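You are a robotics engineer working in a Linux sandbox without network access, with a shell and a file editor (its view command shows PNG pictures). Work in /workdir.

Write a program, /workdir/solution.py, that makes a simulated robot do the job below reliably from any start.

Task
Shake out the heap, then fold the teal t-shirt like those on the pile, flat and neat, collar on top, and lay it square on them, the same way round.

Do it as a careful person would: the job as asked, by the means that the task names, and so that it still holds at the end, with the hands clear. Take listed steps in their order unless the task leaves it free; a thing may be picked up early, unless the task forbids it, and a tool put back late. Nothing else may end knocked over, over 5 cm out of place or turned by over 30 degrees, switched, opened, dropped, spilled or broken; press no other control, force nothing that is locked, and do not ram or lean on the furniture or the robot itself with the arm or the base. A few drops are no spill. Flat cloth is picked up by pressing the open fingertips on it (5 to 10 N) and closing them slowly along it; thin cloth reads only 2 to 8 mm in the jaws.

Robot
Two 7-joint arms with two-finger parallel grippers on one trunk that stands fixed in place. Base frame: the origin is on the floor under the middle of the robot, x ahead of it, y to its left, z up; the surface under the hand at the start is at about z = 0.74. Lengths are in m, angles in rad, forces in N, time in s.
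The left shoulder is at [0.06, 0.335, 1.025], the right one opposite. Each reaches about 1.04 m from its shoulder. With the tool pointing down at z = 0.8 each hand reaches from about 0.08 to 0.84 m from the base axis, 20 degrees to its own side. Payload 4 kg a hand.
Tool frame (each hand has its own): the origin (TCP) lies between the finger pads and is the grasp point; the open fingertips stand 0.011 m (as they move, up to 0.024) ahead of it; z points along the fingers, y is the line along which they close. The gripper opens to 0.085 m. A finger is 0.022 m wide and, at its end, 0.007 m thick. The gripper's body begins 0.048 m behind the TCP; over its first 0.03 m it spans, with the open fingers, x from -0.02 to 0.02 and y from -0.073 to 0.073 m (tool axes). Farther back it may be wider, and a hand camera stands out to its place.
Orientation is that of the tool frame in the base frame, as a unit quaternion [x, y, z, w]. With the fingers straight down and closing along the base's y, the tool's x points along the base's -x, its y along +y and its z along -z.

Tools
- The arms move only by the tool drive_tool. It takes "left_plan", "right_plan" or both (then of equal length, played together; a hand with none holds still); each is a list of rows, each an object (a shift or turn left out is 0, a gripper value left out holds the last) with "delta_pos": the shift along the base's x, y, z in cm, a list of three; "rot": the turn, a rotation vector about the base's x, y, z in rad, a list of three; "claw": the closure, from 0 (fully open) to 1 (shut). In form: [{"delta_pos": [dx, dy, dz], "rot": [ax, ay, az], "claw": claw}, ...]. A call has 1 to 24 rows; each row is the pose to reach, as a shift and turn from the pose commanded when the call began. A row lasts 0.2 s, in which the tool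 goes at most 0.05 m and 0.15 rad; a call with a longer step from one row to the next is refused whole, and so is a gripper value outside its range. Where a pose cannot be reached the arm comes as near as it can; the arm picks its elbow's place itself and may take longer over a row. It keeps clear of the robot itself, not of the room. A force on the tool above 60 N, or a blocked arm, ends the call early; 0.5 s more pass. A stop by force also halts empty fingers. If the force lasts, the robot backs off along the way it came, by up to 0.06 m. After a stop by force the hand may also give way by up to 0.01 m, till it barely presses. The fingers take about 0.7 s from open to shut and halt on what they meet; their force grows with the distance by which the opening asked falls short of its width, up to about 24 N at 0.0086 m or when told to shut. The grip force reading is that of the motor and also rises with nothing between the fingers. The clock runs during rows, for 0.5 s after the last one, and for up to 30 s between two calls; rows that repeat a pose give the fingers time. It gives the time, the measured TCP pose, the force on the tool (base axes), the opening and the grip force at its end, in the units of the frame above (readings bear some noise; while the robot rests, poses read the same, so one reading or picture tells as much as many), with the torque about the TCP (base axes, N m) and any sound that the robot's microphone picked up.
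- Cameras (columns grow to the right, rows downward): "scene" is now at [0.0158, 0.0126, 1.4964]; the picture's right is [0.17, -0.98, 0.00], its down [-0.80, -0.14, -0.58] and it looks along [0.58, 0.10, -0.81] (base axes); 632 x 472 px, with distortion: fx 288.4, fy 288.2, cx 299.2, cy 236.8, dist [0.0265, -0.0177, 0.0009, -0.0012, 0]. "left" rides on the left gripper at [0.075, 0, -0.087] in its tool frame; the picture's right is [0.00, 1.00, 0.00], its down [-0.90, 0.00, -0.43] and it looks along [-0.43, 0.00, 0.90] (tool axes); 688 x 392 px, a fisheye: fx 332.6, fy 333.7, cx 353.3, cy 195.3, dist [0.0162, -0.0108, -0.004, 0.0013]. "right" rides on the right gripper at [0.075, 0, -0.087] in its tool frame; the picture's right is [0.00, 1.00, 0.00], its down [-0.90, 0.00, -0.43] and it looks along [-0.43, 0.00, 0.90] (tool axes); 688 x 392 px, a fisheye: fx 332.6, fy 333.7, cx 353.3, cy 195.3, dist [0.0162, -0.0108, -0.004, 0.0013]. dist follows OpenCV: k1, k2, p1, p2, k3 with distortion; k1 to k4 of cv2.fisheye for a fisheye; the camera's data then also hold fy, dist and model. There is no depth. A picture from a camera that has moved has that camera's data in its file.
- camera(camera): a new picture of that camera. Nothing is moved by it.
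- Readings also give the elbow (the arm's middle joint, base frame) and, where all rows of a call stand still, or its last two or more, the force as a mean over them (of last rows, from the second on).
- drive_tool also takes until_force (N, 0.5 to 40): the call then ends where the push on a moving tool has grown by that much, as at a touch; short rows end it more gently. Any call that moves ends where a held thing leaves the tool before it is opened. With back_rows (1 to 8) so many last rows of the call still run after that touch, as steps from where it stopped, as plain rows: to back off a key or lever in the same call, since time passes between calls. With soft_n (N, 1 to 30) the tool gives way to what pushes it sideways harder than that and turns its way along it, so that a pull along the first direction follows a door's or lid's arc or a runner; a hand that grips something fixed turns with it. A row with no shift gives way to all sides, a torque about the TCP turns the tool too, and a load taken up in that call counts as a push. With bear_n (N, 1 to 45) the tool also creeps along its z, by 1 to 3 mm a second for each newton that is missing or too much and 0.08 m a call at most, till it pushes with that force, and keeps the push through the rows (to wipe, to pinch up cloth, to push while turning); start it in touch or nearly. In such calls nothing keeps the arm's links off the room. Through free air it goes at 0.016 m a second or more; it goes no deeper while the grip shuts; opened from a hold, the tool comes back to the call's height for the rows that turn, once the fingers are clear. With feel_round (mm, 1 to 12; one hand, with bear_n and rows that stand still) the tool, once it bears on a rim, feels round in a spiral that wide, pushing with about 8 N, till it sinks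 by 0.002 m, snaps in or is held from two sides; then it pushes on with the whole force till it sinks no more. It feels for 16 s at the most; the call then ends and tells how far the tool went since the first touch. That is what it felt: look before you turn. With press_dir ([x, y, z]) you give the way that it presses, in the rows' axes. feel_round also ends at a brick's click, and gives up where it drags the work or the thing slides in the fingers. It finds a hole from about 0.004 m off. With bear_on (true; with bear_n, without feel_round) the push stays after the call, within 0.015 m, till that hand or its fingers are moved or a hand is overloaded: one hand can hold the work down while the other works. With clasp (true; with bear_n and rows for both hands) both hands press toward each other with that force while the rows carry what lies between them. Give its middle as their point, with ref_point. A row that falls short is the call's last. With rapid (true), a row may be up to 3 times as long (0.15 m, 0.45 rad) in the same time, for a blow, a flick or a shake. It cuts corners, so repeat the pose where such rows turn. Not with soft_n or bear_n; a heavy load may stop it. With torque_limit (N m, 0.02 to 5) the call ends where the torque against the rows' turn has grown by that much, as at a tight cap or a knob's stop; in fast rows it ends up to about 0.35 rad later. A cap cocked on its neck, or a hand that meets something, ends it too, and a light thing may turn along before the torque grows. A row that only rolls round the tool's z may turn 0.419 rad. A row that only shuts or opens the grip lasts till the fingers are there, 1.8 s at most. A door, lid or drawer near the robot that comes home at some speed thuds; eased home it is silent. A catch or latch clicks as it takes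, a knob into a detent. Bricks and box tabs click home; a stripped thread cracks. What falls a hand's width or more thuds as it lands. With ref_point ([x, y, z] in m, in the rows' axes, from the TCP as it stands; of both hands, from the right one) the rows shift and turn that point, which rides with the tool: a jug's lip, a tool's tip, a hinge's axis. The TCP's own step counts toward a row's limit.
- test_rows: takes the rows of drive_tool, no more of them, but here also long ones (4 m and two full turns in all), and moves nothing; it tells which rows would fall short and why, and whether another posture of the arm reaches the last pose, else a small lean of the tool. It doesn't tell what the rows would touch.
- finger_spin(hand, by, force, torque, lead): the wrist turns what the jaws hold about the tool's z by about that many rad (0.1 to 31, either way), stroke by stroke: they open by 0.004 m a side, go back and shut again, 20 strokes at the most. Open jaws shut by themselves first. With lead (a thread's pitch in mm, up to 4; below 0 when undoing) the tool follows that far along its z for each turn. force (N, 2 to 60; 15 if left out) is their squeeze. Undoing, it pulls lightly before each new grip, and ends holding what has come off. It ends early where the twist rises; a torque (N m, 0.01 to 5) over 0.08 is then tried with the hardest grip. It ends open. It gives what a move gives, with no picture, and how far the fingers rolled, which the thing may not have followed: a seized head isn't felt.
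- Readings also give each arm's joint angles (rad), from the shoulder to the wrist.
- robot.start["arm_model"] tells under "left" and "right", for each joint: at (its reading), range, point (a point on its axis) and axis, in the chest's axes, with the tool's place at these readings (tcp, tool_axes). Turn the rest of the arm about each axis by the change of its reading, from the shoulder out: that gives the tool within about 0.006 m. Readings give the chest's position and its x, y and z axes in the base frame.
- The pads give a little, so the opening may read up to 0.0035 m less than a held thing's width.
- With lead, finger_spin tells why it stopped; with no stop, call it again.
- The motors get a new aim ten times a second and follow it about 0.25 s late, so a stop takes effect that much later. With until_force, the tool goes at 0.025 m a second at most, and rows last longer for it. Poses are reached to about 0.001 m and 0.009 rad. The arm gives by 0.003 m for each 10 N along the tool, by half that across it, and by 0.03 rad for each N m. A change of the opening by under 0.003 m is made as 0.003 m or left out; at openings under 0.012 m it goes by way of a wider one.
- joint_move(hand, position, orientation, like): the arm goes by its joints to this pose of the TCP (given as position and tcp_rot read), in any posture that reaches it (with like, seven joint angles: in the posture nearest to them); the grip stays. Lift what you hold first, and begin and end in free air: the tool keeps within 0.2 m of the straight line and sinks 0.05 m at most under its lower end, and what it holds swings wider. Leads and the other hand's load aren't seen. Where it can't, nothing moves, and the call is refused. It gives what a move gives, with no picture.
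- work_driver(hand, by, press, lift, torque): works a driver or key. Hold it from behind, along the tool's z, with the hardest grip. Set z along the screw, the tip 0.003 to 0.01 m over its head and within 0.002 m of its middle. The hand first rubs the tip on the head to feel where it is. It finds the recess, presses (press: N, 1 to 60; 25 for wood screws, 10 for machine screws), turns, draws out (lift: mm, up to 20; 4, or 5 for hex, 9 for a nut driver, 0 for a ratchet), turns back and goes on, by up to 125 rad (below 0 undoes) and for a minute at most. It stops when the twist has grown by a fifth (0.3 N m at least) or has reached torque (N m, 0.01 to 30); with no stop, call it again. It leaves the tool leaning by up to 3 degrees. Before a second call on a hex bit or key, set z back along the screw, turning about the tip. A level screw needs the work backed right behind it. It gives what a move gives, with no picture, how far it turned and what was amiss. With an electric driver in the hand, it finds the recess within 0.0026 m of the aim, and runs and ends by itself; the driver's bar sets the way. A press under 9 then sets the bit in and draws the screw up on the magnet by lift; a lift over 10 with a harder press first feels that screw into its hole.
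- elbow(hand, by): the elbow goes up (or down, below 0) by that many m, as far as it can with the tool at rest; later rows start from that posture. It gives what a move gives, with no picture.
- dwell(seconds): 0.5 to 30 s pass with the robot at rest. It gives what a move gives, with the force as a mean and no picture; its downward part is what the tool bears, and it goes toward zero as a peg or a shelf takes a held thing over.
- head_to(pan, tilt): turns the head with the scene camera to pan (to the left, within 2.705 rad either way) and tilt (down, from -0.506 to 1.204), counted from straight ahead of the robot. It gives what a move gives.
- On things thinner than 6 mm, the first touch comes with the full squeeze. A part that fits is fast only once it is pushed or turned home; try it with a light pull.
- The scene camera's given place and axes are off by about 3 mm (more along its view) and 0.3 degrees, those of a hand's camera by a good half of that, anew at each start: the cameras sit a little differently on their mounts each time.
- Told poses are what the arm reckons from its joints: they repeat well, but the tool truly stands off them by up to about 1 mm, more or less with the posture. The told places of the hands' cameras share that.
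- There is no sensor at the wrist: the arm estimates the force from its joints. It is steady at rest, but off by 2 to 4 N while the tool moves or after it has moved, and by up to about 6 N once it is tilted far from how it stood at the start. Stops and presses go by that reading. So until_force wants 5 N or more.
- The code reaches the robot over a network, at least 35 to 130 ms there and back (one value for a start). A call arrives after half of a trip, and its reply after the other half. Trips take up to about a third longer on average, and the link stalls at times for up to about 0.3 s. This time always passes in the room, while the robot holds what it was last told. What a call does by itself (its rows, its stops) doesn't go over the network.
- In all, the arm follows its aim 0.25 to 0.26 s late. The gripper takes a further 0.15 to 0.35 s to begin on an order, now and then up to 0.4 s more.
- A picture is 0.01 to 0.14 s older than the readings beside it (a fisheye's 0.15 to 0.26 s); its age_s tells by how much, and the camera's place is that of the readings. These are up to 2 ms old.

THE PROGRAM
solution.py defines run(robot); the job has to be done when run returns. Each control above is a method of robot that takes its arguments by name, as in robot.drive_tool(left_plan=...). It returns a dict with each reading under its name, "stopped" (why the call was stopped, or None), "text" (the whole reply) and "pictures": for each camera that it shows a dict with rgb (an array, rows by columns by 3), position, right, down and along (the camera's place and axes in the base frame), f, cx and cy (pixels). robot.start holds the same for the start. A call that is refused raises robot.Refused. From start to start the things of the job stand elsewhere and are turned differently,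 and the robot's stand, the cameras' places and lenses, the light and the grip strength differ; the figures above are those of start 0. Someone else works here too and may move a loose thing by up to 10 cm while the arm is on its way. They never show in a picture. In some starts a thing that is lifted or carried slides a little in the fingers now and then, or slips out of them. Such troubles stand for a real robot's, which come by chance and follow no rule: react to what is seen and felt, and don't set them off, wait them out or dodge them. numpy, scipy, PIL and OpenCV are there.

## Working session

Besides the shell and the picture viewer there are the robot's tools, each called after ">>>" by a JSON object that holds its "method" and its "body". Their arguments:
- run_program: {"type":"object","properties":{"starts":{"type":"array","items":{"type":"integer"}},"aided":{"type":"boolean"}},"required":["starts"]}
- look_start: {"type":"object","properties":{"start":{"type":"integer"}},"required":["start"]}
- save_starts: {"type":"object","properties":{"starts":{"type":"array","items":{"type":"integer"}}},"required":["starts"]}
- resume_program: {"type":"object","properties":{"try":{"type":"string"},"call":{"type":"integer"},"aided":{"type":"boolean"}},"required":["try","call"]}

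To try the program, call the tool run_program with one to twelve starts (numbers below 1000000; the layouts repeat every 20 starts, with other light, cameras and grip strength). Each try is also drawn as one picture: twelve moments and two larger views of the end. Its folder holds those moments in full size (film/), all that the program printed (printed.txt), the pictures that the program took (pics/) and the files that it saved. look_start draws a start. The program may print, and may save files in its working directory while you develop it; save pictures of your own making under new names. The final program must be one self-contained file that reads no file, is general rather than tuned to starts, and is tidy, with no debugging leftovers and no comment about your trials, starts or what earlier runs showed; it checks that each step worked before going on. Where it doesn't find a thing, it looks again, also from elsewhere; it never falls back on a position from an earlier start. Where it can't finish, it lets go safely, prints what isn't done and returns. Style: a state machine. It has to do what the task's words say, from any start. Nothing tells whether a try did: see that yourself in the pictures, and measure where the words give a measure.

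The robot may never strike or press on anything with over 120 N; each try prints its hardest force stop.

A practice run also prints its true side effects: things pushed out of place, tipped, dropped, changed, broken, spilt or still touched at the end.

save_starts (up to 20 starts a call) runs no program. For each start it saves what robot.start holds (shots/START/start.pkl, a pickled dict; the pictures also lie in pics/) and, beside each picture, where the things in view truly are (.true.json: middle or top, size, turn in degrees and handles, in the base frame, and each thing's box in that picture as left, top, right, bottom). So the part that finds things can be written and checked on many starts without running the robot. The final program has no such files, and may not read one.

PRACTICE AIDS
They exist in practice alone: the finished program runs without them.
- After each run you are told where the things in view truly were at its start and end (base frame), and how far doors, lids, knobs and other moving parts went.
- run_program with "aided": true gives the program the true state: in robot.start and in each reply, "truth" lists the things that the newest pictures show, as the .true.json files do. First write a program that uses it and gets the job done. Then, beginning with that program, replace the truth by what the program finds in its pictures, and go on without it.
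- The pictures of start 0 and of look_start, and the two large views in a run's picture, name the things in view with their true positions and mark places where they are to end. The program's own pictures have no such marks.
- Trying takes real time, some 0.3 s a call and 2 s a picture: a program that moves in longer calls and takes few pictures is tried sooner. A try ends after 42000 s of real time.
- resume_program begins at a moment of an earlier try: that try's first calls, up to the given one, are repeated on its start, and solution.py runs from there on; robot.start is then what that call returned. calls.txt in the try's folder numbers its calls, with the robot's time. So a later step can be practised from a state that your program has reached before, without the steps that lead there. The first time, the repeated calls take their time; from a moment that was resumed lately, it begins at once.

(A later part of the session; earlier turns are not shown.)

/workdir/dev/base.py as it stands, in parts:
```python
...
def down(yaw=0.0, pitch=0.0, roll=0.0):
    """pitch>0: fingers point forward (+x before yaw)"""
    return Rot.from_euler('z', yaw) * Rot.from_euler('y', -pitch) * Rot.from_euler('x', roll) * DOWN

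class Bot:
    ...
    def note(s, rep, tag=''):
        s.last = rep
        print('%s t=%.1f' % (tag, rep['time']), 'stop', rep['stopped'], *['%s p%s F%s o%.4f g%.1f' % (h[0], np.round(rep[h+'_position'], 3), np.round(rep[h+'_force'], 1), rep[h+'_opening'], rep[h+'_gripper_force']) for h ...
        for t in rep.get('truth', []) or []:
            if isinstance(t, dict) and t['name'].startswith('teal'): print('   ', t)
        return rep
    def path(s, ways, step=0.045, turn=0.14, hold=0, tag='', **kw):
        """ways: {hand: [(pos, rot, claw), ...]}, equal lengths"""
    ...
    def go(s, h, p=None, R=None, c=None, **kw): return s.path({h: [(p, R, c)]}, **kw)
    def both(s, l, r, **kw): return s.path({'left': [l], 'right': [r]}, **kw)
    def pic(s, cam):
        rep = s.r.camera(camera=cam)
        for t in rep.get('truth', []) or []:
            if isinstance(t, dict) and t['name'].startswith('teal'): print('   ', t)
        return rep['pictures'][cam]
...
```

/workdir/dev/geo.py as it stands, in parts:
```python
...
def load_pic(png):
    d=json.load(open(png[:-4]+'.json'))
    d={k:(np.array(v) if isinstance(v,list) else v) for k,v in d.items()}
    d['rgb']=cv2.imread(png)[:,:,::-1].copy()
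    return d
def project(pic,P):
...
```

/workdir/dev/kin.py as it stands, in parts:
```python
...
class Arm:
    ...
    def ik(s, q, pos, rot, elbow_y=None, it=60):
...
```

```bash
cd /workdir && cat > dev/e2.py <<'E'
def truth(rep):
    return [t for t in rep['truth'] if t['name'].startswith('teal')][0]
def setup(b, yl, yr):
    for h, y, yaw, ey in (('left', 0.2, yl, 0.31), ('right', -0.2, yr, -0.29)):
        arm = Arm(b.r.start, h)
        q = np.array([0.3, 0.29, 0.0, 1.67, 0.0, 1.18, 2.8]); p = np.array([0.45, y, 1.0])
        q, e = arm.ik(q, p, down().as_matrix(), ey)
        q[6] -= abs(yaw)
        q, e = arm.ik(q, p, down(yaw).as_matrix(), ey)
        b.note(b.r.joint_move(hand=h, position=list(p), orientation=list(down(yaw).as_quat()), like=list(q)), 'jm')
        print(q, e, b.last[h + '_joint angles'], b.last[h + '_elbow'])
def pinch(b, pts, rots, w=0.045):
    c = 1 - w / 0.085
    b.path({h: [([p[0], p[1], 0.88], rots[h], c), ([p[0], p[1], 0.778], None, c)] for h, p in pts.items()}, tag='above')
    for h, p in pts.items():
        b.go(h, [p[0], p[1], 0.75], until_force=6, tag='touch')
    rows = [{'claw': float(v)} for v in np.linspace(c, 1, 6)[1:]]
    rows = [dict(r, delta_pos=[0, 0, 0.001*i]) for i, r in enumerate(rows)]
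    b.note(b.r.drive_tool(**{h + '_plan': rows for h in pts}, bear_n=7), 'pinch')
def run(robot):
    import os
    n = int(os.getcwd().split('start')[-1])
    print('wall', time.time())
    b = Bot(robot); t = truth(robot.start)
    if n in (0, 2):
        yl, yr = (1.5 * np.pi, -1.5 * np.pi) if n == 0 else (np.pi, -np.pi)
        setup(b, yl, yr)
        pinch(b, {'left': [0.485, 0.112], 'right': [0.588, -0.047]}, {'left': down(yl), 'right': down(yr)})
        b.pic('left'); b.pic('right')
        b.both(([0.5, 0.14, 0.9],), ([0.55, -0.08, 0.9],), tag='lift'); b.pic('scene')
        b.both(([0.5, 0.22, 1.18],), ([0.5, -0.12, 1.18],), tag='lift'); b.pic('scene')
        for k in range(1, 8):
            rep = b.both(([0.5, 0.22 + 0.0125 * k, 1.18],), ([0.5, -0.12 - 0.0125 * k, 1.18],), tag='stretch', hold=1)
            b.pic('scene')
            if rep['right_force'][1] - rep['left_force'][1] > 9: break
    else:
        setup(b, np.pi, -np.pi)
        pinch(b, {'right': [0.588, -0.047]}, {'right': down(-np.pi)})
        b.pic('right')
        b.both(([0.5, 0.35, 0.95], Rot.from_euler('x', -0.6) * down(np.pi)), ([0.55, 0.0, 1.35], Rot.from_euler('y', -0.9) * down(np.pi)), tag='lift')
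        b.pic('scene'); b.pic('left')
        b.note(robot.dwell(seconds=1)); b.pic('scene')
        b.note(robot.dwell(seconds=1)); b.pic('scene')
    print('wall', time.time())
E
cat dev/base.py dev/kin.py dev/e2.py > solution.py
```

```text
(no output)
```

>>> {"method": "run_program", "body": {"starts": [0,2,5], "aided": true}}

```text
start 0: the program ran to its end; ended at 48 s after 24 calls; force stops 0; side effects: shirt is still touched; picture: runs/003_start0/film.png
truly, at the start (base frame, m): teal t-shirt middle [0.549, 0.041, 0.774], its own corners (two of the hem, then the upper outer ends) [[0.645, 0.072, 0.743], [0.553, 0.076, 0.741], [0.48, 0.113, 0.744], [0.583, -0.054, 0.741]], the middle of its top edge [0.454, 0.001, 0.751], 23% lying open; folded teal t-shirt middle [0.616, -0.29, 0.77], turned -95.0 degrees; folded teal t-shirt middle [0.622, -0.286, 0.75], turned -98.0 degrees; pot saucer middle [0.567, 0.37, 0.749], turned -90.0 degrees
truly, at the end (base frame, m): teal t-shirt middle [0.501, 0.04, 1.092], its own corners (two of the hem, then the upper outer ends) [[0.505, -0.099, 0.924], [0.497, 0.16, 0.915], [0.499, 0.292, 1.159], [0.499, -0.195, 1.161]], the middle of its top edge [0.473, 0.045, 1.113], 17% lying open; folded teal t-shirt middle [0.616, -0.29, 0.77], turned -95.0 degrees; pot saucer middle [0.567, 0.37, 0.749], turned -90.0 degrees
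}
stretch t=46.1 stop None l p[0.5  0.27 1.18] F[ 0.5 -2.2 -2.5] o0.0035 g20.1 r p[ 0.5  -0.17  1.18] F[ 0.2  1.2 -0.4] o0.0035 g20.0 real 398
    {'name': 'teal t-shirt', 'centre': [0.502, 0.039, 1.076], 'corners': [[0.5, 0.281, 1.168], [0.494, -0.193, 1.168], [0.498, -0.19, 1.174], [0.5, 0.281, 1.168]], 'top_z': 1.175, 'own_corners': [[0.507, -0.103, 0.905], [0.499, 0.159, 0.893], [0.5, 0.27, 1.159], [0.5, -0.173, 1.163]], 'lies_open': 0.17, 'neck': [0.474, 0.046, 1.083]}
    {'name': 'teal t-shirt', 'centre': [0.502, 0.039, 1.076], 'corners': [[0.5, 0.281, 1.168], [0.494, -0.193, 1.168], [0.498, -0.19, 1.174], [0.5, 0.281, 1.168]], 'top_z': 1.175, 'own_corners': [[0.508, -0.104, 0.905], [0.499, 0.158, 0.893], [0.5, 0.27, 1.159], [0.5, -0.173, 1.162]], 'lies_open': 0.17, 'neck': [0.475, 0.046, 1.083]}
stretch t=47.1 stop None l p[0.5   0.281 1.18 ] F[ 3.  -3.8 -1. ] o0.0035 g19.4 r p[ 0.5   -0.182  1.18 ] F[ 0.7  2.5 -0.6] o0.0035 g20.3 real 412
    {'name': 'teal t-shirt', 'centre': [0.502, 0.039, 1.085], 'corners': [[0.5, 0.292, 1.169], [0.495, -0.205, 1.167], [0.498, -0.201, 1.174], [0.5, 0.292, 1.169]], 'top_z': 1.175, 'own_corners': [[0.506, -0.103, 0.916], [0.496, 0.159, 0.904], [0.499, 0.281, 1.159], [0.5, -0.185, 1.162]], 'lies_open': 0.16, 'neck': [0.471, 0.045, 1.102]}
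    {'name': 'teal t-shirt', 'centre': [0.502, 0.039, 1.085], 'corners': [[0.5, 0.292, 1.169], [0.495, -0.205, 1.167], [0.498, -0.201, 1.174], [0.5, 0.292, 1.169]], 'top_z': 1.175, 'own_corners': [[0.506, -0.103, 0.915], [0.496, 0.158, 0.904], [0.499, 0.281, 1.159], [0.5, -0.185, 1.162]], 'lies_open': 0.16, 'neck': [0.471, 0.045, 1.102]}
stretch t=48.1 stop None l p[0.5   0.293 1.18 ] F[ 1.1 -8.7 -0.9] o0.0035 g20.0 r p[ 0.499 -0.192  1.179] F[-0.5  7.1 -2.2] o0.0035 g19.9 real 428
    {'name': 'teal t-shirt', 'centre': [0.501, 0.04, 1.091], 'corners': [[0.499, 0.304, 1.169], [0.494, -0.215, 1.166], [0.498, -0.211, 1.173], [0.499, 0.304, 1.169]], 'top_z': 1.176, 'own_corners': [[0.504, -0.099, 0.923], [0.497, 0.16, 0.914], [0.499, 0.292, 1.159], [0.499, -0.195, 1.161]], 'lies_open': 0.17, 'neck': [0.472, 0.045, 1.113]}
    {'name': 'teal t-shirt', 'centre': [0.501, 0.04, 1.092], 'corners': [[0.499, 0.304, 1.169], [0.494, -0.215, 1.166], [0.498, -0.211, 1.173], [0.499, 0.304, 1.169]], 'top_z': 1.176, 'own_corners': [[0.505, -0.099, 0.923], [0.497, 0.16, 0.914], [0.499, 0.292, 1.159], [0.499, -0.195, 1.161]], 'lies_open': 0.17, 'neck': [0.473, 0.045, 1.113]}
wall 1798833189.045261

start 2: the program ran to its end; ended at 39 s after 22 calls; force stops 0; side effects: shirt is still touched; picture: runs/003_start2/film.png
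truly, at the start (base frame, m): teal t-shirt middle [0.549, 0.041, 0.774], its own corners (two of the hem, then the upper outer ends) [[0.645, 0.072, 0.743], [0.553, 0.076, 0.741], [0.48, 0.113, 0.744], [0.583, -0.054, 0.741]], the middle of its top edge [0.454, 0.001, 0.751], 23% lying open; pot saucer middle [0.567, 0.37, 0.749], turned -90.0 degrees; can pot middle [0.567, 0.47, 0.767], turned -90.0 degrees; folded teal t-shirt middle [0.736, -0.221, 0.77], turned -83.0 degrees; folded teal t-shirt middle [0.741, -0.212, 0.75], turned -86.0 degrees; coir block middle [0.567, 0.555, 0.772], turned -90.0 degrees; tea towel middle [0.741, 0.455, 0.767], its own corners [[0.645, 0.532, 0.755], [0.723, 0.523, 0.766], [0.829, 0.349, 0.755], [0.7, 0.516, 0.791]], 19% lying open; bee pick middle [0.567, 0.625, 0.794], turned -90.0 degrees; gift tray middle [0.737, 0.48, 0.752], turned -90.0 degrees
truly, at the end (base frame, m): teal t-shirt middle [0.51, 0.034, 1.091], its own corners (two of the hem, then the upper outer ends) [[0.522, -0.107, 0.925], [0.511, 0.155, 0.919], [0.5, 0.279, 1.158], [0.492, -0.179, 1.162]], the middle of its top edge [0.451, 0.047, 1.116], 29% lying open; pot saucer middle [0.567, 0.37, 0.749], turned -90.0 degrees
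stop None l p[0.499 0.258 1.181] F[ 1.2 -0.7 -2.1] o0.0024 g28.0 r p[ 0.5   -0.157  1.18 ] F[ 0.5  2.2 -0.5] o0.0036 g35.5 real 363
    {'name': 'teal t-shirt', 'centre': [0.51, 0.035, 1.075], 'corners': [[0.486, 0.258, 1.156], [0.471, -0.151, 1.156], [0.544, -0.153, 1.128], [0.515, 0.258, 1.167]], 'top_z': 1.175, 'own_corners': [[0.52, -0.112, 0.907], [0.513, 0.157, 0.897], [0.499, 0.258, 1.159], [0.493, -0.157, 1.162]], 'lies_open': 0.25, 'neck': [0.456, 0.048, 1.077]}
    {'name': 'teal t-shirt', 'centre': [0.51, 0.035, 1.075], 'corners': [[0.485, 0.258, 1.156], [0.471, -0.151, 1.156], [0.544, -0.153, 1.128], [0.515, 0.258, 1.167]], 'top_z': 1.175, 'own_corners': [[0.52, -0.111, 0.907], [0.513, 0.157, 0.898], [0.499, 0.258, 1.159], [0.493, -0.157, 1.162]], 'lies_open': 0.25, 'neck': [0.457, 0.048, 1.077]}
stretch t=37.5 stop None l p[0.5   0.268 1.18 ] F[-0.3 -2.4 -1.1] o0.0024 g28.1 r p[ 0.499 -0.169  1.181] F[1.4 4.9 1.1] o0.0036 g35.6 real 380
    {'name': 'teal t-shirt', 'centre': [0.509, 0.034, 1.085], 'corners': [[0.486, 0.269, 1.155], [0.471, -0.163, 1.15], [0.535, -0.164, 1.136], [0.516, 0.269, 1.166]], 'top_z': 1.175, 'own_corners': [[0.519, -0.11, 0.918], [0.511, 0.155, 0.909], [0.499, 0.268, 1.159], [0.491, -0.168, 1.163]], 'lies_open': 0.27, 'neck': [0.45, 0.048, 1.1]}
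    {'name': 'teal t-shirt', 'centre': [0.51, 0.035, 1.085], 'corners': [[0.486, 0.269, 1.155], [0.471, -0.163, 1.15], [0.535, -0.164, 1.136], [0.516, 0.269, 1.166]], 'top_z': 1.175, 'own_corners': [[0.519, -0.11, 0.918], [0.511, 0.155, 0.909], [0.5, 0.269, 1.158], [0.491, -0.169, 1.163]], 'lies_open': 0.26, 'neck': [0.455, 0.048, 1.096]}
stretch t=38.7 stop None l p[0.5   0.279 1.179] F[-1.4 -9.  -0.2] o0.0024 g28.1 r p[ 0.499 -0.179  1.18 ] F[ 1.3 10.4  0.9] o0.0036 g36.0 real 401
    {'name': 'teal t-shirt', 'centre': [0.51, 0.034, 1.091], 'corners': [[0.486, 0.279, 1.155], [0.478, -0.18, 1.162], [0.522, -0.185, 1.152], [0.516, 0.279, 1.165]], 'top_z': 1.175, 'own_corners': [[0.523, -0.108, 0.925], [0.511, 0.154, 0.919], [0.5, 0.279, 1.158], [0.492, -0.179, 1.162]], 'lies_open': 0.29, 'neck': [0.451, 0.047, 1.115]}
    {'name': 'teal t-shirt', 'centre': [0.51, 0.034, 1.091], 'corners': [[0.486, 0.279, 1.155], [0.478, -0.18, 1.162], [0.522, -0.185, 1.152], [0.516, 0.279, 1.165]], 'top_z': 1.175, 'own_corners': [[0.522, -0.108, 0.925], [0.511, 0.155, 0.919], [0.5, 0.279, 1.158], [0.492, -0.179, 1.162]], 'lies_open': 0.29, 'neck': [0.45, 0.047, 1.118]}
wall 1798833163.2222607

start 5: the program ran to its end; ended at 33 s after 13 calls; force stops 0; side effects: shirt is still touched; picture: runs/003_start5/film.png
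truly, at the start (base frame, m): teal t-shirt middle [0.549, 0.041, 0.774], its own corners (two of the hem, then the upper outer ends) [[0.645, 0.072, 0.743], [0.553, 0.076, 0.741], [0.48, 0.113, 0.744], [0.583, -0.054, 0.741]], the middle of its top edge [0.454, 0.001, 0.751], 23% lying open; pot saucer middle [0.567, 0.37, 0.749], turned -90.0 degrees; folded teal t-shirt middle [0.608, -0.243, 0.77], turned -82.0 degrees; can pot middle [0.567, 0.47, 0.767], turned -90.0 degrees; folded teal t-shirt middle [0.613, -0.234, 0.75], turned -85.0 degrees; coir block middle [0.567, 0.555, 0.772], turned -90.0 degrees; bee pick middle [0.567, 0.625, 0.794], turned -90.0 degrees; tea towel middle [0.741, 0.455, 0.767], its own corners [[0.645, 0.532, 0.755], [0.723, 0.523, 0.766], [0.829, 0.349, 0.755], [0.7, 0.516, 0.791]], 19% lying open; gift tray middle [0.737, 0.48, 0.752], turned -90.0 degrees
truly, at the end (base frame, m): teal t-shirt middle [0.578, 0.0, 1.123], its own corners (two of the hem, then the upper outer ends) [[0.624, -0.062, 1.093], [0.566, 0.054, 0.94], [0.586, -0.014, 0.931], [0.556, -0.002, 1.329]], the middle of its top edge [0.551, -0.046, 1.115], 12% lying open; pot saucer middle [0.567, 0.37, 0.749], turned -90.0 degrees; can pot middle [0.567, 0.47, 0.767], turned -90.0 degrees; coir block middle [0.567, 0.555, 0.772], turned -90.0 degrees; bee pick middle [0.567, 0.625, 0.794], turned -90.0 degrees; tea towel middle [0.741, 0.455, 0.767], its own corners [[0.645, 0.532, 0.755], [0.723, 0.523, 0.766], [0.829, 0.349, 0.755], [0.7, 0.516, 0.791]], 19% lying open; gift tray middle [0.737, 0.48, 0.752], turned -90.0 degrees; pick holder middle [0.567, 0.628, 0.755], turned -90.0 degrees
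6, 1.095], [0.563, 0.056, 0.94], [0.59, -0.021, 0.931], [0.556, -0.002, 1.329]], 'lies_open': 0.12, 'neck': [0.55, -0.046, 1.116]}
    {'name': 'teal t-shirt', 'centre': [0.578, -0.001, 1.123], 'corners': [[0.502, -0.05, 1.005], [0.633, -0.058, 1.094], [0.626, 0.056, 1.032], [0.557, 0.069, 0.962]], 'top_z': 1.358, 'own_corners': [[0.633, -0.058, 1.094], [0.56, 0.051, 0.941], [0.592, -0.019, 0.932], [0.556, -0.002, 1.329]], 'lies_open': 0.12, 'neck': [0.556, -0.046, 1.116]}
    {'name': 'teal t-shirt', 'centre': [0.579, -0.001, 1.123], 'corners': [[0.507, -0.058, 1.005], [0.637, -0.052, 1.094], [0.628, 0.057, 1.039], [0.552, 0.066, 0.962]], 'top_z': 1.358, 'own_corners': [[0.637, -0.052, 1.094], [0.556, 0.047, 0.94], [0.595, -0.012, 0.931], [0.556, -0.002, 1.329]], 'lies_open': 0.12, 'neck': [0.562, -0.052, 1.116]}
 t=31.0 stop None l p[0.5  0.35 0.95] F[-2.1  0.1 -1.2] o0.0851 g0.0 r p[ 0.548 -0.002  1.346] F[-0.7 -2.7  0.5] o0.0036 g35.1 real 268
    {'name': 'teal t-shirt', 'centre': [0.577, 0.0, 1.123], 'corners': [[0.492, -0.033, 1.004], [0.621, -0.064, 1.093], [0.643, 0.043, 1.04], [0.571, 0.073, 0.962]], 'top_z': 1.357, 'own_corners': [[0.621, -0.064, 1.093], [0.568, 0.055, 0.94], [0.585, -0.014, 0.931], [0.556, -0.002, 1.329]], 'lies_open': 0.12, 'neck': [0.549, -0.045, 1.115]}
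    {'name': 'teal t-shirt', 'centre': [0.577, 0.0, 1.123], 'corners': [[0.494, -0.038, 1.005], [0.624, -0.062, 1.093], [0.638, 0.045, 1.039], [0.565, 0.073, 0.962]], 'top_z': 1.357, 'own_corners': [[0.624, -0.062, 1.093], [0.563, 0.055, 0.94], [0.585, -0.014, 0.931], [0.556, -0.002, 1.329]], 'lies_open': 0.12, 'neck': [0.551, -0.046, 1.115]}
 t=32.7 stop None l p[0.5  0.35 0.95] F[-2.1  0.2 -1. ] o0.0851 g0.1 r p[ 0.548 -0.002  1.346] F[-0.7 -2.8  0.7] o0.0036 g34.8 real 289
    {'name': 'teal t-shirt', 'centre': [0.578, 0.0, 1.123], 'corners': [[0.494, -0.034, 1.004], [0.622, -0.063, 1.093], [0.642, 0.043, 1.039], [0.571, 0.073, 0.961]], 'top_z': 1.357, 'own_corners': [[0.622, -0.063, 1.093], [0.569, 0.054, 0.94], [0.586, -0.014, 0.931], [0.556, -0.002, 1.329]], 'lies_open': 0.12, 'neck': [0.55, -0.045, 1.115]}
    {'name': 'teal t-shirt', 'centre': [0.578, 0.0, 1.123], 'corners': [[0.495, -0.036, 1.004], [0.623, -0.062, 1.093], [0.641, 0.045, 1.039], [0.569, 0.073, 0.961]], 'top_z': 1.357, 'own_corners': [[0.623, -0.062, 1.093], [0.568, 0.054, 0.94], [0.586, -0.014, 0.931], [0.556, -0.002, 1.329]], 'lies_open': 0.12, 'neck': [0.551, -0.046, 1.115]}
wall 1798833050.8776772
```

```bash
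cd /workdir && grep -h wall runs/003_start*/printed.txt; grep -v "'name'" runs/003_start0/printed.txt | cut -c1-220 | head -60; cat runs/003_start0/calls.txt | tr '\n' ';'; ls runs/003_start0/pics runs/003_start5/pics | grep png | tr '\n' ' '
cat > dev/sheet.py <<'E'
import sys,cv2,numpy as np
# sheet.py out cols scale files...
out,cols,sc=sys.argv[1],int(sys.argv[2]),float(sys.argv[3]); fs=sys.argv[4:]
ims=[]
for f in fs:
    crop=None
    if ':' in f: f,c=f.split(':'); crop=[int(v) for v in c.split(',')]
    im=cv2.imread(f)
    if crop: im=im[crop[1]:crop[3],crop[0]:crop[2]]
    im=cv2.resize(im,None,fx=sc,fy=sc,interpolation=cv2.INTER_CUBIC if sc>1 else cv2.INTER_AREA)
    cv2.putText(im,'/'.join(f.split('/')[1::2])[:-4] if f.count('/')>2 else f.split('/',1)[-1][:-4],(3,14),0,0.45,(0,0,255),1); ims.append(im)
H=max(i.shape[0] for i in ims); W=max(i.shape[1] for i in ims)
S=np.zeros((H*((len(ims)+cols-1)//cols),W*cols,3),np.uint8)
for k,im in enumerate(ims): S[k//cols*H:k//cols*H+im.shape[0],k%cols*W:k%cols*W+im.shape[1]]=im
cv2.imwrite(out,S)
E
python3 dev/sheet.py pics/a.png 2 1 $(ls runs/003_start0/pics/*scene.png | tail -1) $(ls runs/003_start2/pics/*scene.png | tail -1) $(ls runs/003_start5/pics/*scene.png | tail -1) $(ls runs/003_start5/pics/*left.png | tail -1) $(ls runs/003_start0/pics/*right.png | tail -1) $(ls runs/003_start2/pics/*right.png | tail -1)
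```

```text
wall 1798832759.8715146
wall 1798833189.045261
wall 1798832759.898363
wall 1798833163.2222607
wall 1798832759.8936255
wall 1798833050.8776772
wall 1798832759.8715146
jm t=14.4 stop None l p[0.45 0.2  1.  ] F[ 0.  -1.2 -0.1] o0.0850 g0.1 r p[ 0.422 -0.182  1.077] F[ 0.5 -0.6 -0.2] o0.0850 g0.1 real 11
[ 0.20999054  0.29523102 -0.14356629  1.66519369  0.04491289  1.18423853
 -1.93516376] 9.660395716148962e-07 [0.227, 0.293, -0.117, 1.667, 0.033, 1.185, -1.925] [0.1791, 0.308, 1.4279]
jm t=27.5 stop None l p[0.45 0.2  1.  ] F[ 1.4  1.1 -0.2] o0.0850 g0.0 r p[ 0.45 -0.2   1.  ] F[-1.1 -0.2  0.8] o0.0850 g0.1 real 22
[ 0.38584739  0.28688151  0.08794589  1.67209423 -0.0267559   1.18389055
 -1.86197289] 9.824722009621478e-05 [0.389, 0.288, 0.093, 1.67, -0.028, 1.185, -1.861] [0.1732, -0.2899, 1.428]
above t=29.9 stop None l p[0.485 0.112 0.778] F[ 1.   1.6 -0.4] o0.0452 g0.1 r p[ 0.589 -0.047  0.778] F[0.1 2.2 0.3] o0.0452 g0.0 real 37
touch t=31.3 stop stopped in row 1 (left hand): the force on the tool changed by as much as was asked; the commanded pose now lies on the row's line, as far along as the tool got l p[0.485 0.112 0.765] F[ 2.1  1.6 -0.2] 
time: 31.3
left_position: [0.4854, 0.112, 0.7653]
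left_tcp_rot: [0.71, 0.705, 0.002, 0.001]
left_force: [2.1, 1.6, -0.2]
left_torque: [-0.19, 0.28, -0.04]
left_opening: 0.0456
left_gripper_force: 0.4
left_joint angles: [0.415, 0.77, -0.091, 1.742, 0.113, 0.632, -2.136]
left_elbow: [0.33, 0.2171, 1.327]
right_position: [0.5883, -0.0477, 0.7778]
right_tcp_rot: [0.707, -0.707, 0.0, 0.0]
right_force: 
touch t=32.8 stop stopped in row 1 (right hand): the force on the tool changed by as much as was asked; the commanded pose now lies on the row's line, as far along as the tool got l p[0.485 0.112 0.766] F[ 2.1  1.5 -0.9]
time: 32.8
left_position: [0.4854, 0.1121, 0.7657]
left_tcp_rot: [0.71, 0.705, 0.002, 0.001]
left_force: [2.1, 1.5, -0.9]
left_torque: [-0.19, 0.28, -0.06]
left_opening: 0.0456
left_gripper_force: 0.1
left_joint angles: [0.414, 0.77, -0.091, 1.74, 0.113, 0.635, -2.136]
left_elbow: [0.3299, 0.2169, 1.3279]
right_position: [0.5883, -0.0472, 0.7644]
right_tcp_rot: [0.707, -0.707, 0.0, 0.0]
right_forc
pinch t=36.4 stop None l p[0.488 0.111 0.767] F[2.6 0.2 6.6] o0.0035 g19.7 r p[ 0.59  -0.046  0.766] F[0.5 1.  7.4] o0.0035 g20.1 real 219
lift t=38.6 stop None l p[0.497 0.141 0.895] F[0.5 0.5 0.1] o0.0035 g19.8 r p[ 0.548 -0.081  0.895] F[-0.3 -0.1  0. ] o0.0035 g20.1 real 273
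lift t=41.3 stop None l p[0.5   0.221 1.18 ] F[ 0.   0.8 -1.4] o0.0035 g19.9 r p[ 0.5  -0.12  1.18] F[-1.2  0.4 -1. ] o0.0035 g19.7 real 325
stretch t=43.1 stop None l p[0.5   0.232 1.18 ] F[ 0.3  0.1 -2.4] o0.0035 g19.9 r p[ 0.5   -0.133  1.18 ] F[ 0.  -0.6 -1.4] o0.0035 g20.7 real 350
stretch t=44.1 stop None l p[0.499 0.245 1.18 ] F[ 3.  -0.4 -0.7] o0.0035 g20.0 r p[ 0.5   -0.145  1.18 ] F[ 0.8  0.  -0.4] o0.0035 g19.9 real 366
stretch t=45.1 stop None l p[0.5   0.257 1.18 ] F[ 1.4  0.7 -0.4] o0.0035 g19.4 r p[ 0.5   -0.158  1.18 ] F[-1.6  0.4 -1.1] o0.0035 g19.9 real 382
stretch t=46.1 stop None l p[0.5  0.27 1.18] F[ 0.5 -2.2 -2.5] o0.0035 g20.1 r p[ 0.5  -0.17  1.18] F[ 0.2  1.2 -0.4] o0.0035 g20.0 real 398
stretch t=47.1 stop None l p[0.5   0.281 1.18 ] F[ 3.  -3.8 -1. ] o0.0035 g19.4 r p[ 0.5   -0.182  1.18 ] F[ 0.7  2.5 -0.6] o0.0035 g20.3 real 412
stretch t=48.1 stop None l p[0.5   0.293 1.18 ] F[ 1.1 -8.7 -0.9] o0.0035 g20.0 r p[ 0.499 -0.192  1.179] F[-0.5  7.1 -2.2] o0.0035 g19.9 real 428
wall 1798833189.045261
1 14.4 s joint_move;2 27.5 s joint_move;3 29.9 s drive_tool;4 31.3 s drive_tool;5 32.8 s drive_tool;6 36.4 s drive_tool;7 36.4 s camera;8 36.5 s camera;9 38.6 s drive_tool;10 38.6 s camera;11 41.3 s drive_tool;12 41.4 s camera;13 43.1 s drive_tool;14 43.1 s camera;15 44.1 s drive_tool;16 44.2 s camera;17 45.1 s drive_tool;18 45.2 s camera;19 46.1 s drive_tool;20 46.2 s camera;21 47.1 s drive_tool;22 47.2 s camera;23 48.1 s drive_tool;24 48.2 s camera;000_left.png 000_right.png 000_scene.png 010_left.png 011_right.png 014_scene.png 016_scene.png 018_scene.png 020_scene.png 022_scene.png 024_scene.png 026_scene.png 028_scene.png 000_left.png 000_right.png 000_scene.png 009_right.png 011_scene.png 012_left.png 014_scene.png 016_scene.png 
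```

View /workdir/pics/a.png

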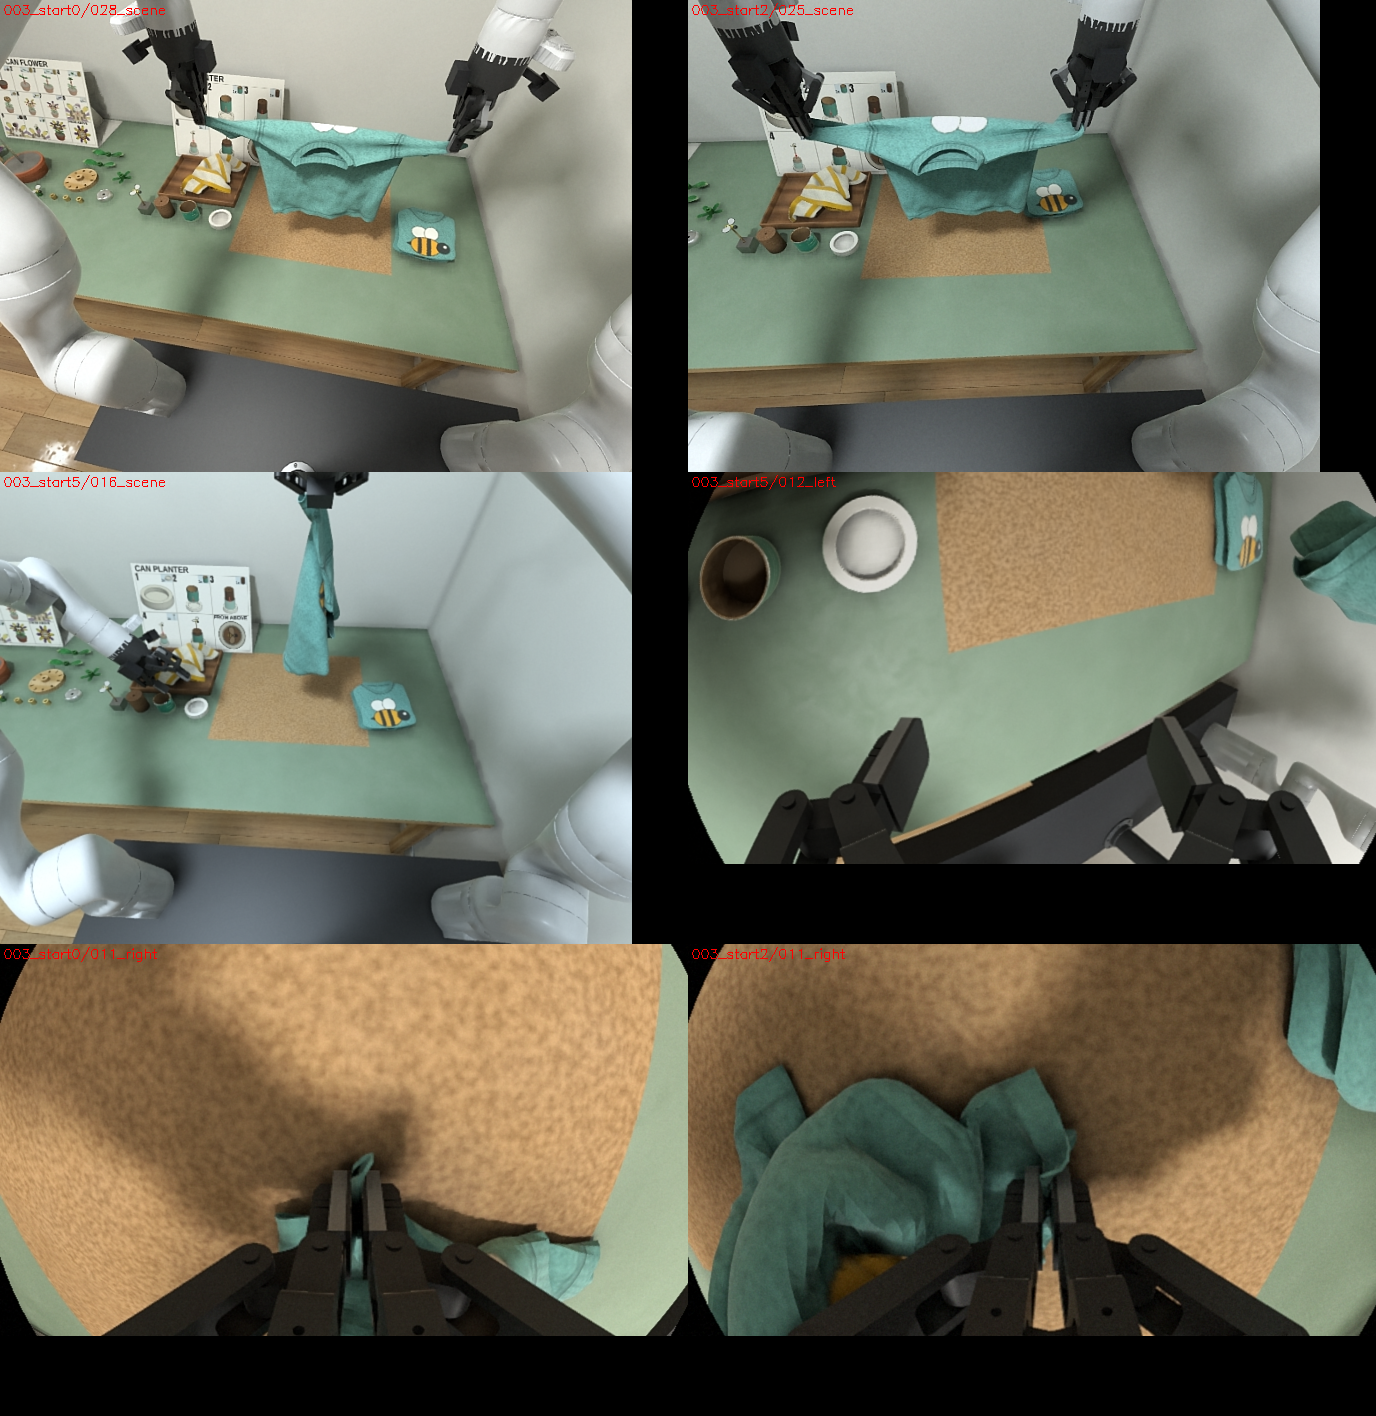

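```bash
cd /workdir && python3 - <<'E'
import sys; sys.path.insert(0,'/workdir/dev')
from geo import *
np.set_printoptions(precision=2,suppress=True,linewidth=160)
def col(p,P):
    uv=project(p,np.array(P)).round().astype(int); H,W=p['rgb'].shape[:2]
    if not(3<uv[0]<W-3 and 3<uv[1]<H-3): return np.array([np.nan]*3)
    return p['rgb'][uv[1]-2:uv[1]+3,uv[0]-2:uv[0]+3].reshape(-1,3).mean(0)
def f(c): l=np.log(c); return np.array([l[1]-l[0],l[2]-l[1],c[1]])
for i in range(0,20,2):
    for c in ['scene','left','right']:
        p=load_pic(f'/workdir/shots/{i}/pics/000_{c}.png')
        print(i,c[0],'shirt',f(col(p,[0.55,0.03,0.80])),'table',f(col(p,[0.40,0.05,0.74])),f(col(p,[0.43,-0.3,0.74])),'cork',f(col(p,[0.48,-0.12,0.74])))
E
```

```text
0 s shirt [  0.37  -0.07 175.64] table [  0.13  -0.18 169.72] [  0.14  -0.2  155.12] cork [ -0.21  -0.37 156.04]
0 l shirt [  0.38  -0.05 202.2 ] table [  0.15  -0.16 176.48] [  0.16  -0.18 160.88] cork [ -0.18  -0.33 163.32]
0 r shirt [  0.36  -0.09 160.64] table [  0.09  -0.18 172.6 ] [  0.1   -0.21 153.24] cork [ -0.24  -0.39 149.92]
2 s shirt [  0.42  -0.04 161.2 ] table [  0.18  -0.15 154.64] [  0.19  -0.17 139.6 ] cork [ -0.17  -0.33 137.52]
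2 l shirt [  0.38  -0.05 205.28] table [  0.14  -0.15 186.  ] [  0.15  -0.17 167.84] cork [ -0.19  -0.33 167.28]
2 r shirt [  0.37  -0.1  150.56] table [  0.1   -0.18 151.8 ] [  0.1   -0.2  137.28] cork [ -0.24  -0.38 133.72]
4 s shirt [  0.31  -0.06 200.28] table [  0.08  -0.18 177.76] [  0.09  -0.21 159.36] cork [ -0.25  -0.37 159.16]
4 l shirt [  0.31  -0.11 178.08] table [  0.09  -0.21 167.2 ] [  0.1   -0.24 148.08] cork [ -0.24  -0.39 150.28]
4 r shirt [  0.37  -0.1  168.08] table [  0.1   -0.19 188.12] [  0.1   -0.22 168.12] cork [ -0.23  -0.39 165.48]
6 s shirt [  0.31  -0.08 188.84] table [  0.09  -0.19 175.32] [  0.09  -0.21 152.12] cork [ -0.24  -0.38 156.08]
6 l shirt [  0.2   -0.14 183.6 ] table [  0.05  -0.21 184.4 ] [  0.07  -0.24 166.32] cork [ -0.27  -0.38 169.68]
6 r shirt [  0.32  -0.09 217.24] table [  0.08  -0.18 202.4 ] [  0.09  -0.21 177.32] cork [ -0.24  -0.36 180.2 ]
8 s shirt [  0.36  -0.05 187.64] table [  0.13  -0.16 177.96] [  0.13  -0.17 160.16] cork [ -0.2   -0.33 160.6 ]
8 l shirt [  0.36  -0.05 215.24] table [  0.14  -0.15 213.36] [  0.14  -0.16 191.44] cork [ -0.19  -0.32 191.16]
8 r shirt [  0.34  -0.06 200.64] table [  0.11  -0.15 189.72] [  0.12  -0.18 169.2 ] cork [ -0.22  -0.34 167.68]
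10 s shirt [  0.38  -0.05 165.24] table [  0.15  -0.15 169.24] [  0.15  -0.17 152.96] cork [ -0.19  -0.34 154.08]
10 l shirt [  0.32  -0.07 186.16] table [  0.1   -0.17 182.6 ] [  0.1   -0.19 162.68] cork [ -0.23  -0.34 165.72]
10 r shirt [  0.36  -0.07 173.96] table [  0.11  -0.17 175.4 ] [  0.13  -0.19 151.64] cork [ -0.21  -0.35 156.68]
12 s shirt [  0.38  -0.05 173.48] table [  0.13  -0.16 165.32] [  0.14  -0.17 149.  ] cork [ -0.21  -0.35 149.48]
12 l shirt [  0.38  -0.03 208.12] table [  0.15  -0.14 191.68] [  0.14  -0.15 165.68] cork [ -0.18  -0.29 171.2 ]
12 r shirt [  0.39  -0.05 211.92] table [  0.13  -0.14 200.84] [  0.14  -0.16 170.64] cork [ -0.19  -0.32 180.16]
14 s shirt [  0.37  -0.05 175.84] table [  0.13  -0.16 163.2 ] [  0.14  -0.19 143.64] cork [ -0.21  -0.35 149.12]
14 l shirt [  0.36  -0.05 220.48] table [  0.13  -0.16 204.24] [  0.13  -0.17 178.36] cork [ -0.2   -0.31 183.96]
14 r shirt [  0.33  -0.07 203.32] table [  0.09  -0.17 197.8 ] [  0.09  -0.19 179.52] cork [ -0.24  -0.35 178.64]
16 s shirt [  0.33  -0.1  186.04] table [  0.09  -0.22 167.28] [  0.09  -0.24 152.08] cork [ -0.25  -0.41 151.76]
16 l shirt [  0.39  -0.11 169.64] table [  0.15  -0.22 170.2 ] [  0.16  -0.26 149.04] cork [ -0.18  -0.41 150.28]
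16 r shirt [  0.3   -0.14 193.72] table [  0.05  -0.24 179.28] [  0.06  -0.27 160.64] cork [ -0.27  -0.44 159.24]
18 s shirt [  0.38  -0.02 174.88] table [  0.14  -0.13 161.64] [  0.15  -0.15 144.6 ] cork [ -0.19  -0.3  145.92]
18 l shirt [ -0.14  -0.57 163.8 ] table [  0.15  -0.12 177.64] [  0.16  -0.14 165.44] cork [ -0.18  -0.27 164.64]
18 r shirt [  0.38   0.   161.16] table [  0.12  -0.1  169.68] [  0.13  -0.1  154.04] cork [ -0.21  -0.27 153.16]
```

```bash
cd /workdir && cat > dev/base.py <<'E'
import numpy as np, cv2, time, json, os
from scipy.spatial.transform import Rotation as Rot
np.set_printoptions(precision=3, suppress=True, linewidth=200)
T0 = time.time()
HANDS = ('left', 'right')
def log(*a):
    with open('log.txt', 'a') as f: print(*a, file=f)
def orient(phi, lx=0.0, ly=0.0):
    return Rot.from_rotvec([ly, -lx, 0]) * Rot.from_euler('z', phi) * Rot.from_quat([1, 0, 0, 0])
def pose6(p, quat):
    R = Rot.from_quat(quat); z = R.apply([0, 0, 1]); a = np.arccos(np.clip(-z[2], -1, 1)); n = np.hypot(z[0], z[1]) + 1e-12
    lx, ly = a * z[0] / n, a * z[1] / n
    x = (Rot.from_rotvec([ly, -lx, 0]).inv() * R).apply([1, 0, 0])
    return np.array([*p, np.arctan2(x[1], x[0]), lx, ly])
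def W(x=None, y=None, z=None, phi=None, lx=None, ly=None, c=None):
    return np.array([np.nan if v is None else v for v in (x, y, z, phi, lx, ly, c)], float)
class Bot:
    def __init__(s, robot):
        s.r = robot; s.last = robot.start; s.cmd = {}; s.sync(); s.truth = None; s.note(robot.start, 'start')
    def sync(s):
        for h in HANDS:
            c = s.cmd[h][6] if h in s.cmd else (1.0 if s.last[h + '_gripper_force'] > 8 else 1 - s.last[h + '_opening'] / 0.085)
            s.cmd[h] = np.r_[pose6(s.last[h + '_position'], s.last[h + '_tcp_rot']), np.clip(c, 0, 1)]
    def pos(s, h): return np.array(s.last[h + '_position'])
    def tr(s, rep):
        for t in rep.get('truth', []) or []:
            if isinstance(t, dict) and t['name'].startswith('teal'):
                s.truth = t; log('    truth', t['own_corners'], 'neck', t['neck'], 'top', t['top_z'], 'open', t['lies_open'])
    def note(s, rep, tag=''):
        s.last = rep
        log('%s t=%.1f' % (tag, rep['time']), *['%s p%s F%s o%.4f g%.0f ey%.2f' % (h[0], np.array(rep[h+'_position']), np.round(rep[h+'_force'], 1), rep[h+'_opening'], rep[h+'_gripper_force'], rep[h+'_elbow'][1]) for h in HANDS], 'real %.0f' % (time.time() - T0), (rep['stopped'] or '')[:90])
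        for l in rep['text'].split('\n'):
            if any(k in l for k in ('short', 'leant', 'sound', 'heard', 'left the')): log('   !!', l[:200])
        if tag == 'start': s.tr(rep)
        return rep
    def path(s, ways, step=0.045, turn=0.14, hold=0, tag='', **kw):
        hands = list(ways); n = len(ways[hands[0]])
        cur = {h: s.cmd[h].copy() for h in hands}; rows = {h: [] for h in hands}
        for i in range(n):
            tg = {h: np.where(np.isnan(ways[h][i]), cur[h], ways[h][i]) for h in hands}; m = 1
            for h in hands:
                d = tg[h] - cur[h]
                m = max(m, int(np.ceil(np.linalg.norm(d[:3]) / step - 1e-6)), int(np.ceil((np.linalg.norm(d[3:6])) / turn - 1e-6)))
            for h in hands:
                rows[h] += [cur[h] + (tg[h] - cur[h]) * k / m for k in range(1, m + 1)]; cur[h] = tg[h]
        for h in hands: rows[h] += [rows[h][-1]] * hold
        for a in range(0, len(rows[hands[0]]), 24):
            plans = {}
            for h in hands:
                b = s.cmd[h]; Rb = orient(*b[3:6]).inv()
                plans[h + '_plan'] = [{'delta_pos': [float(v) for v in (r[:3] - b[:3]) * 100], 'rot': [float(v) for v in (orient(*r[3:6]) * Rb).as_rotvec()], 'claw': float(np.clip(r[6], 0, 1))} for r in rows[h][a:a + 24]]
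            rep = s.note(s.r.drive_tool(**plans, **kw), tag)
            for h in hands:
                s.cmd[h] = rows[h][a:a + 24][-1].copy()
                if rep['stopped'] or 'bear_n' in kw or np.linalg.norm(s.cmd[h][:3] - s.pos(h)) > 0.012:
                    s.cmd[h][:6] = pose6(rep[h + '_position'], rep[h + '_tcp_rot'])
            if rep['stopped']: break
        return rep
    def go(s, h, *w, **kw): return s.path({h: list(w)}, **kw)
    def both(s, l, r, **kw): return s.path({'left': l if isinstance(l, list) else [l], 'right': r if isinstance(r, list) else [r]}, **kw)
    def pic(s, cam):
        rep = s.r.camera(camera=cam); s.tr(rep)
        return rep['pictures'][cam]
    def setup(b):
        for h, y, sg, ey in (('left', 0.2, 1, 0.31), ('right', -0.2, -1, -0.29)):
            arm = Arm(b.r.start, h)
            q = np.array([0.3, 0.29, 0.0, 1.67, 0.0, 1.18, -0.3]); p = np.array([0.45, y, 1.05])
            q, e = arm.ik(q, p, orient(0).as_matrix(), ey)
            b.note(b.r.joint_move(hand=h, position=list(p), orientation=list(orient(0).as_quat()), like=list(q)), 'jm')
        b.sync()
    def pinch(b, pts, phis, w=0.045, over=0.84):
        c = 1 - w / 0.085
        b.path({h: [W(p[0], p[1], over, phis[h], 0, 0, c), W(z=0.776)] for h, p in pts.items()}, tag='above')
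        b.path({h: [W(z=0.768)] + [W(c=v) for v in np.linspace(c, 1, 6)[1:]] for h in pts}, tag='pinch', bear_n=7) if 0 else None
        b.path({h: [W(z=0.770)] for h in pts}, hold=2, tag='touch', bear_n=7)
        b.path({h: [W(c=v) for v in np.linspace(c, 1, 6)[1:]] for h in pts}, tag='pinch', bear_n=7)
    def look(b, x=0.53, y=0.08):
        b.both(W(x - 0.10, y + 0.15, 1.12, 0, 0.3, 0, 0), W(x - 0.10, y - 0.15, 1.12, 0, 0.3, 0, 0), hold=1, tag='look')
        return b.pic('left'), b.pic('right')
def startno():
    import re
    return int(re.search(r'start(\d+)', os.getcwd()).group(1))
E
cat > dev/e3.py <<'E'
H2 = np.pi / 2
def run(robot):
    n = startno(); b = Bot(robot); b.setup()
    b.pinch({'left': [0.506, 0.108], 'right': [0.609, -0.052]}, {'left': H2, 'right': -H2})
    b.both([W(z=0.85), W(0.52, 0.08 + 0.17, 1.12), W(y=0.08 + 0.225)], [W(z=0.85), W(0.52, 0.08 - 0.17, 1.12), W(y=0.08 - 0.225)], tag='lift'); b.pic('scene')
    if n == 4:   # sideways
        L = [W(0.52 + 0.225 * np.sin(a), 0.08 + 0.225 * np.cos(a), 1.08, H2 - a) for a in np.linspace(0, H2, 7)[1:]]
        R = [W(0.52 - 0.225 * np.sin(a), 0.08 - 0.225 * np.cos(a), 1.08, -H2 - a * 0.5) for a in np.linspace(0, H2, 7)[1:]]
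        b.both(L, R, tag='turn'); b.pic('scene')
        b.both([W(y=-0.05, z=1.04), W(z=1.0), W(y=0.20, z=0.79), W(y=0.24, z=0.775)], [W(y=-0.05, z=1.04), W(z=1.0), W(y=0.20, z=0.79), W(y=0.24, z=0.775)], tag='lay'); b.pic('scene')
        b.both([W(c=0.45), W(z=0.9)], [W(c=0.45), W(z=0.9)], tag='release')
        b.look(); return
    p = [W(x=0.70, z=1.04), W(x=0.69, z=0.99), W(x=0.45, z=0.79), W(x=0.39, z=0.772)]
    b.both(p, p, tag='lay'); b.pic('scene')
    p = [W(c=0.45), W(z=0.9)]
    b.both(p, p, tag='release')
    b.look()
    oc = np.array(b.truth['own_corners'])[:, :2]
    if n == 1:
        hem = oc[:2][np.argsort(-oc[:2, 1])]
        b.pinch({'left': hem[0] + [0.0, -0.003], 'right': hem[1] + [0.0, 0.003]}, {'left': H2, 'right': -H2})
        d = np.linalg.norm(hem[0] - hem[1]) / 2 + 0.002
        b.both([W(0.6, 0.08 + d, 0.95), W(0.40, z=1.16)], [W(0.6, 0.08 - d, 0.95), W(0.40, z=1.16)], tag='lift'); b.pic('scene')
        p = [W(x=0.30, z=1.12), W(x=0.31, z=1.07), W(x=0.62, z=0.79), W(x=0.69, z=0.772)]
        b.both(p, p, tag='lay'); b.pic('scene')
        p = [W(c=0.45), W(z=0.9)]
        b.both(p, p, tag='release')
        b.look()
E
cat dev/base.py dev/kin.py dev/e3.py > solution.py
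```

```text
(no output)
```

>>> {"method": "run_program", "body": {"starts": [1,3,4], "aided": true}}

```text
start 1: the program ran to its end; ended at 65 s after 24 calls; force stops 0; side effects: none; picture: runs/004_start1/film.png
truly, at the start (base frame, m): teal t-shirt middle [0.545, 0.019, 0.774], its own corners (two of the hem, then the upper outer ends) [[0.449, -0.012, 0.743], [0.541, -0.016, 0.741], [0.614, -0.053, 0.744], [0.511, 0.115, 0.741]], the middle of its top edge [0.64, 0.06, 0.751], 23% lying open; folded teal t-shirt middle [0.739, -0.301, 0.77], turned -84.0 degrees; folded teal t-shirt middle [0.744, -0.293, 0.75], turned -86.0 degrees; pot saucer middle [0.567, 0.37, 0.749], turned -90.0 degrees
truly, at the end (base frame, m): teal t-shirt middle [0.509, 0.073, 0.745], its own corners (two of the hem, then the upper outer ends) [[0.703, 0.221, 0.742], [0.699, -0.061, 0.744], [0.428, -0.135, 0.745], [0.415, 0.283, 0.745]], the middle of its top edge [0.35, 0.07, 0.745], 91% lying open; pot saucer middle [0.567, 0.37, 0.749], turned -90.0 degrees

start 3: the program ran to its end; ended at 44 s after 13 calls; force stops 0; side effects: none; picture: runs/004_start3/film.png
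truly, at the start (base frame, m): teal t-shirt middle [0.545, 0.019, 0.774], its own corners (two of the hem, then the upper outer ends) [[0.449, -0.012, 0.743], [0.541, -0.016, 0.741], [0.614, -0.053, 0.744], [0.511, 0.115, 0.741]], the middle of its top edge [0.64, 0.06, 0.751], 23% lying open; folded teal t-shirt middle [0.709, -0.304, 0.77], turned -75.0 degrees; pot saucer middle [0.567, 0.37, 0.749], turned -90.0 degrees
truly, at the end (base frame, m): teal t-shirt middle [0.461, 0.083, 0.745], its own corners (two of the hem, then the upper outer ends) [[0.62, 0.238, 0.742], [0.646, -0.043, 0.746], [0.397, -0.146, 0.752], [0.384, 0.289, 0.749]], the middle of its top edge [0.469, 0.078, 0.746], 70% lying open; pot saucer middle [0.567, 0.37, 0.749], turned -90.0 degrees

start 4: the program ran to its end; ended at 41 s after 15 calls; force stops 0; side effects: none; picture: runs/004_start4/film.png
truly, at the start (base frame, m): teal t-shirt middle [0.545, 0.019, 0.774], its own corners (two of the hem, then the upper outer ends) [[0.449, -0.012, 0.743], [0.541, -0.016, 0.741], [0.614, -0.053, 0.744], [0.511, 0.114, 0.741]], the middle of its top edge [0.64, 0.059, 0.751], 23% lying open; pot saucer middle [0.567, 0.37, 0.749], turned -90.0 degrees; can pot middle [0.567, 0.47, 0.767], turned -90.0 degrees; coir block middle [0.567, 0.555, 0.772], turned -90.0 degrees; tea towel middle [0.741, 0.455, 0.767], its own corners [[0.645, 0.532, 0.755], [0.723, 0.523, 0.766], [0.829, 0.349, 0.755], [0.7, 0.516, 0.791]], 19% lying open
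truly, at the end (base frame, m): teal t-shirt middle [0.501, 0.062, 0.758], its own corners (two of the hem, then the upper outer ends) [[0.61, 0.157, 0.742], [0.411, 0.024, 0.741], [0.318, -0.067, 0.752], [0.677, 0.161, 0.746]], the middle of its top edge [0.535, 0.002, 0.742], 34% lying open; pot saucer middle [0.567, 0.37, 0.749], turned -90.0 degrees
```

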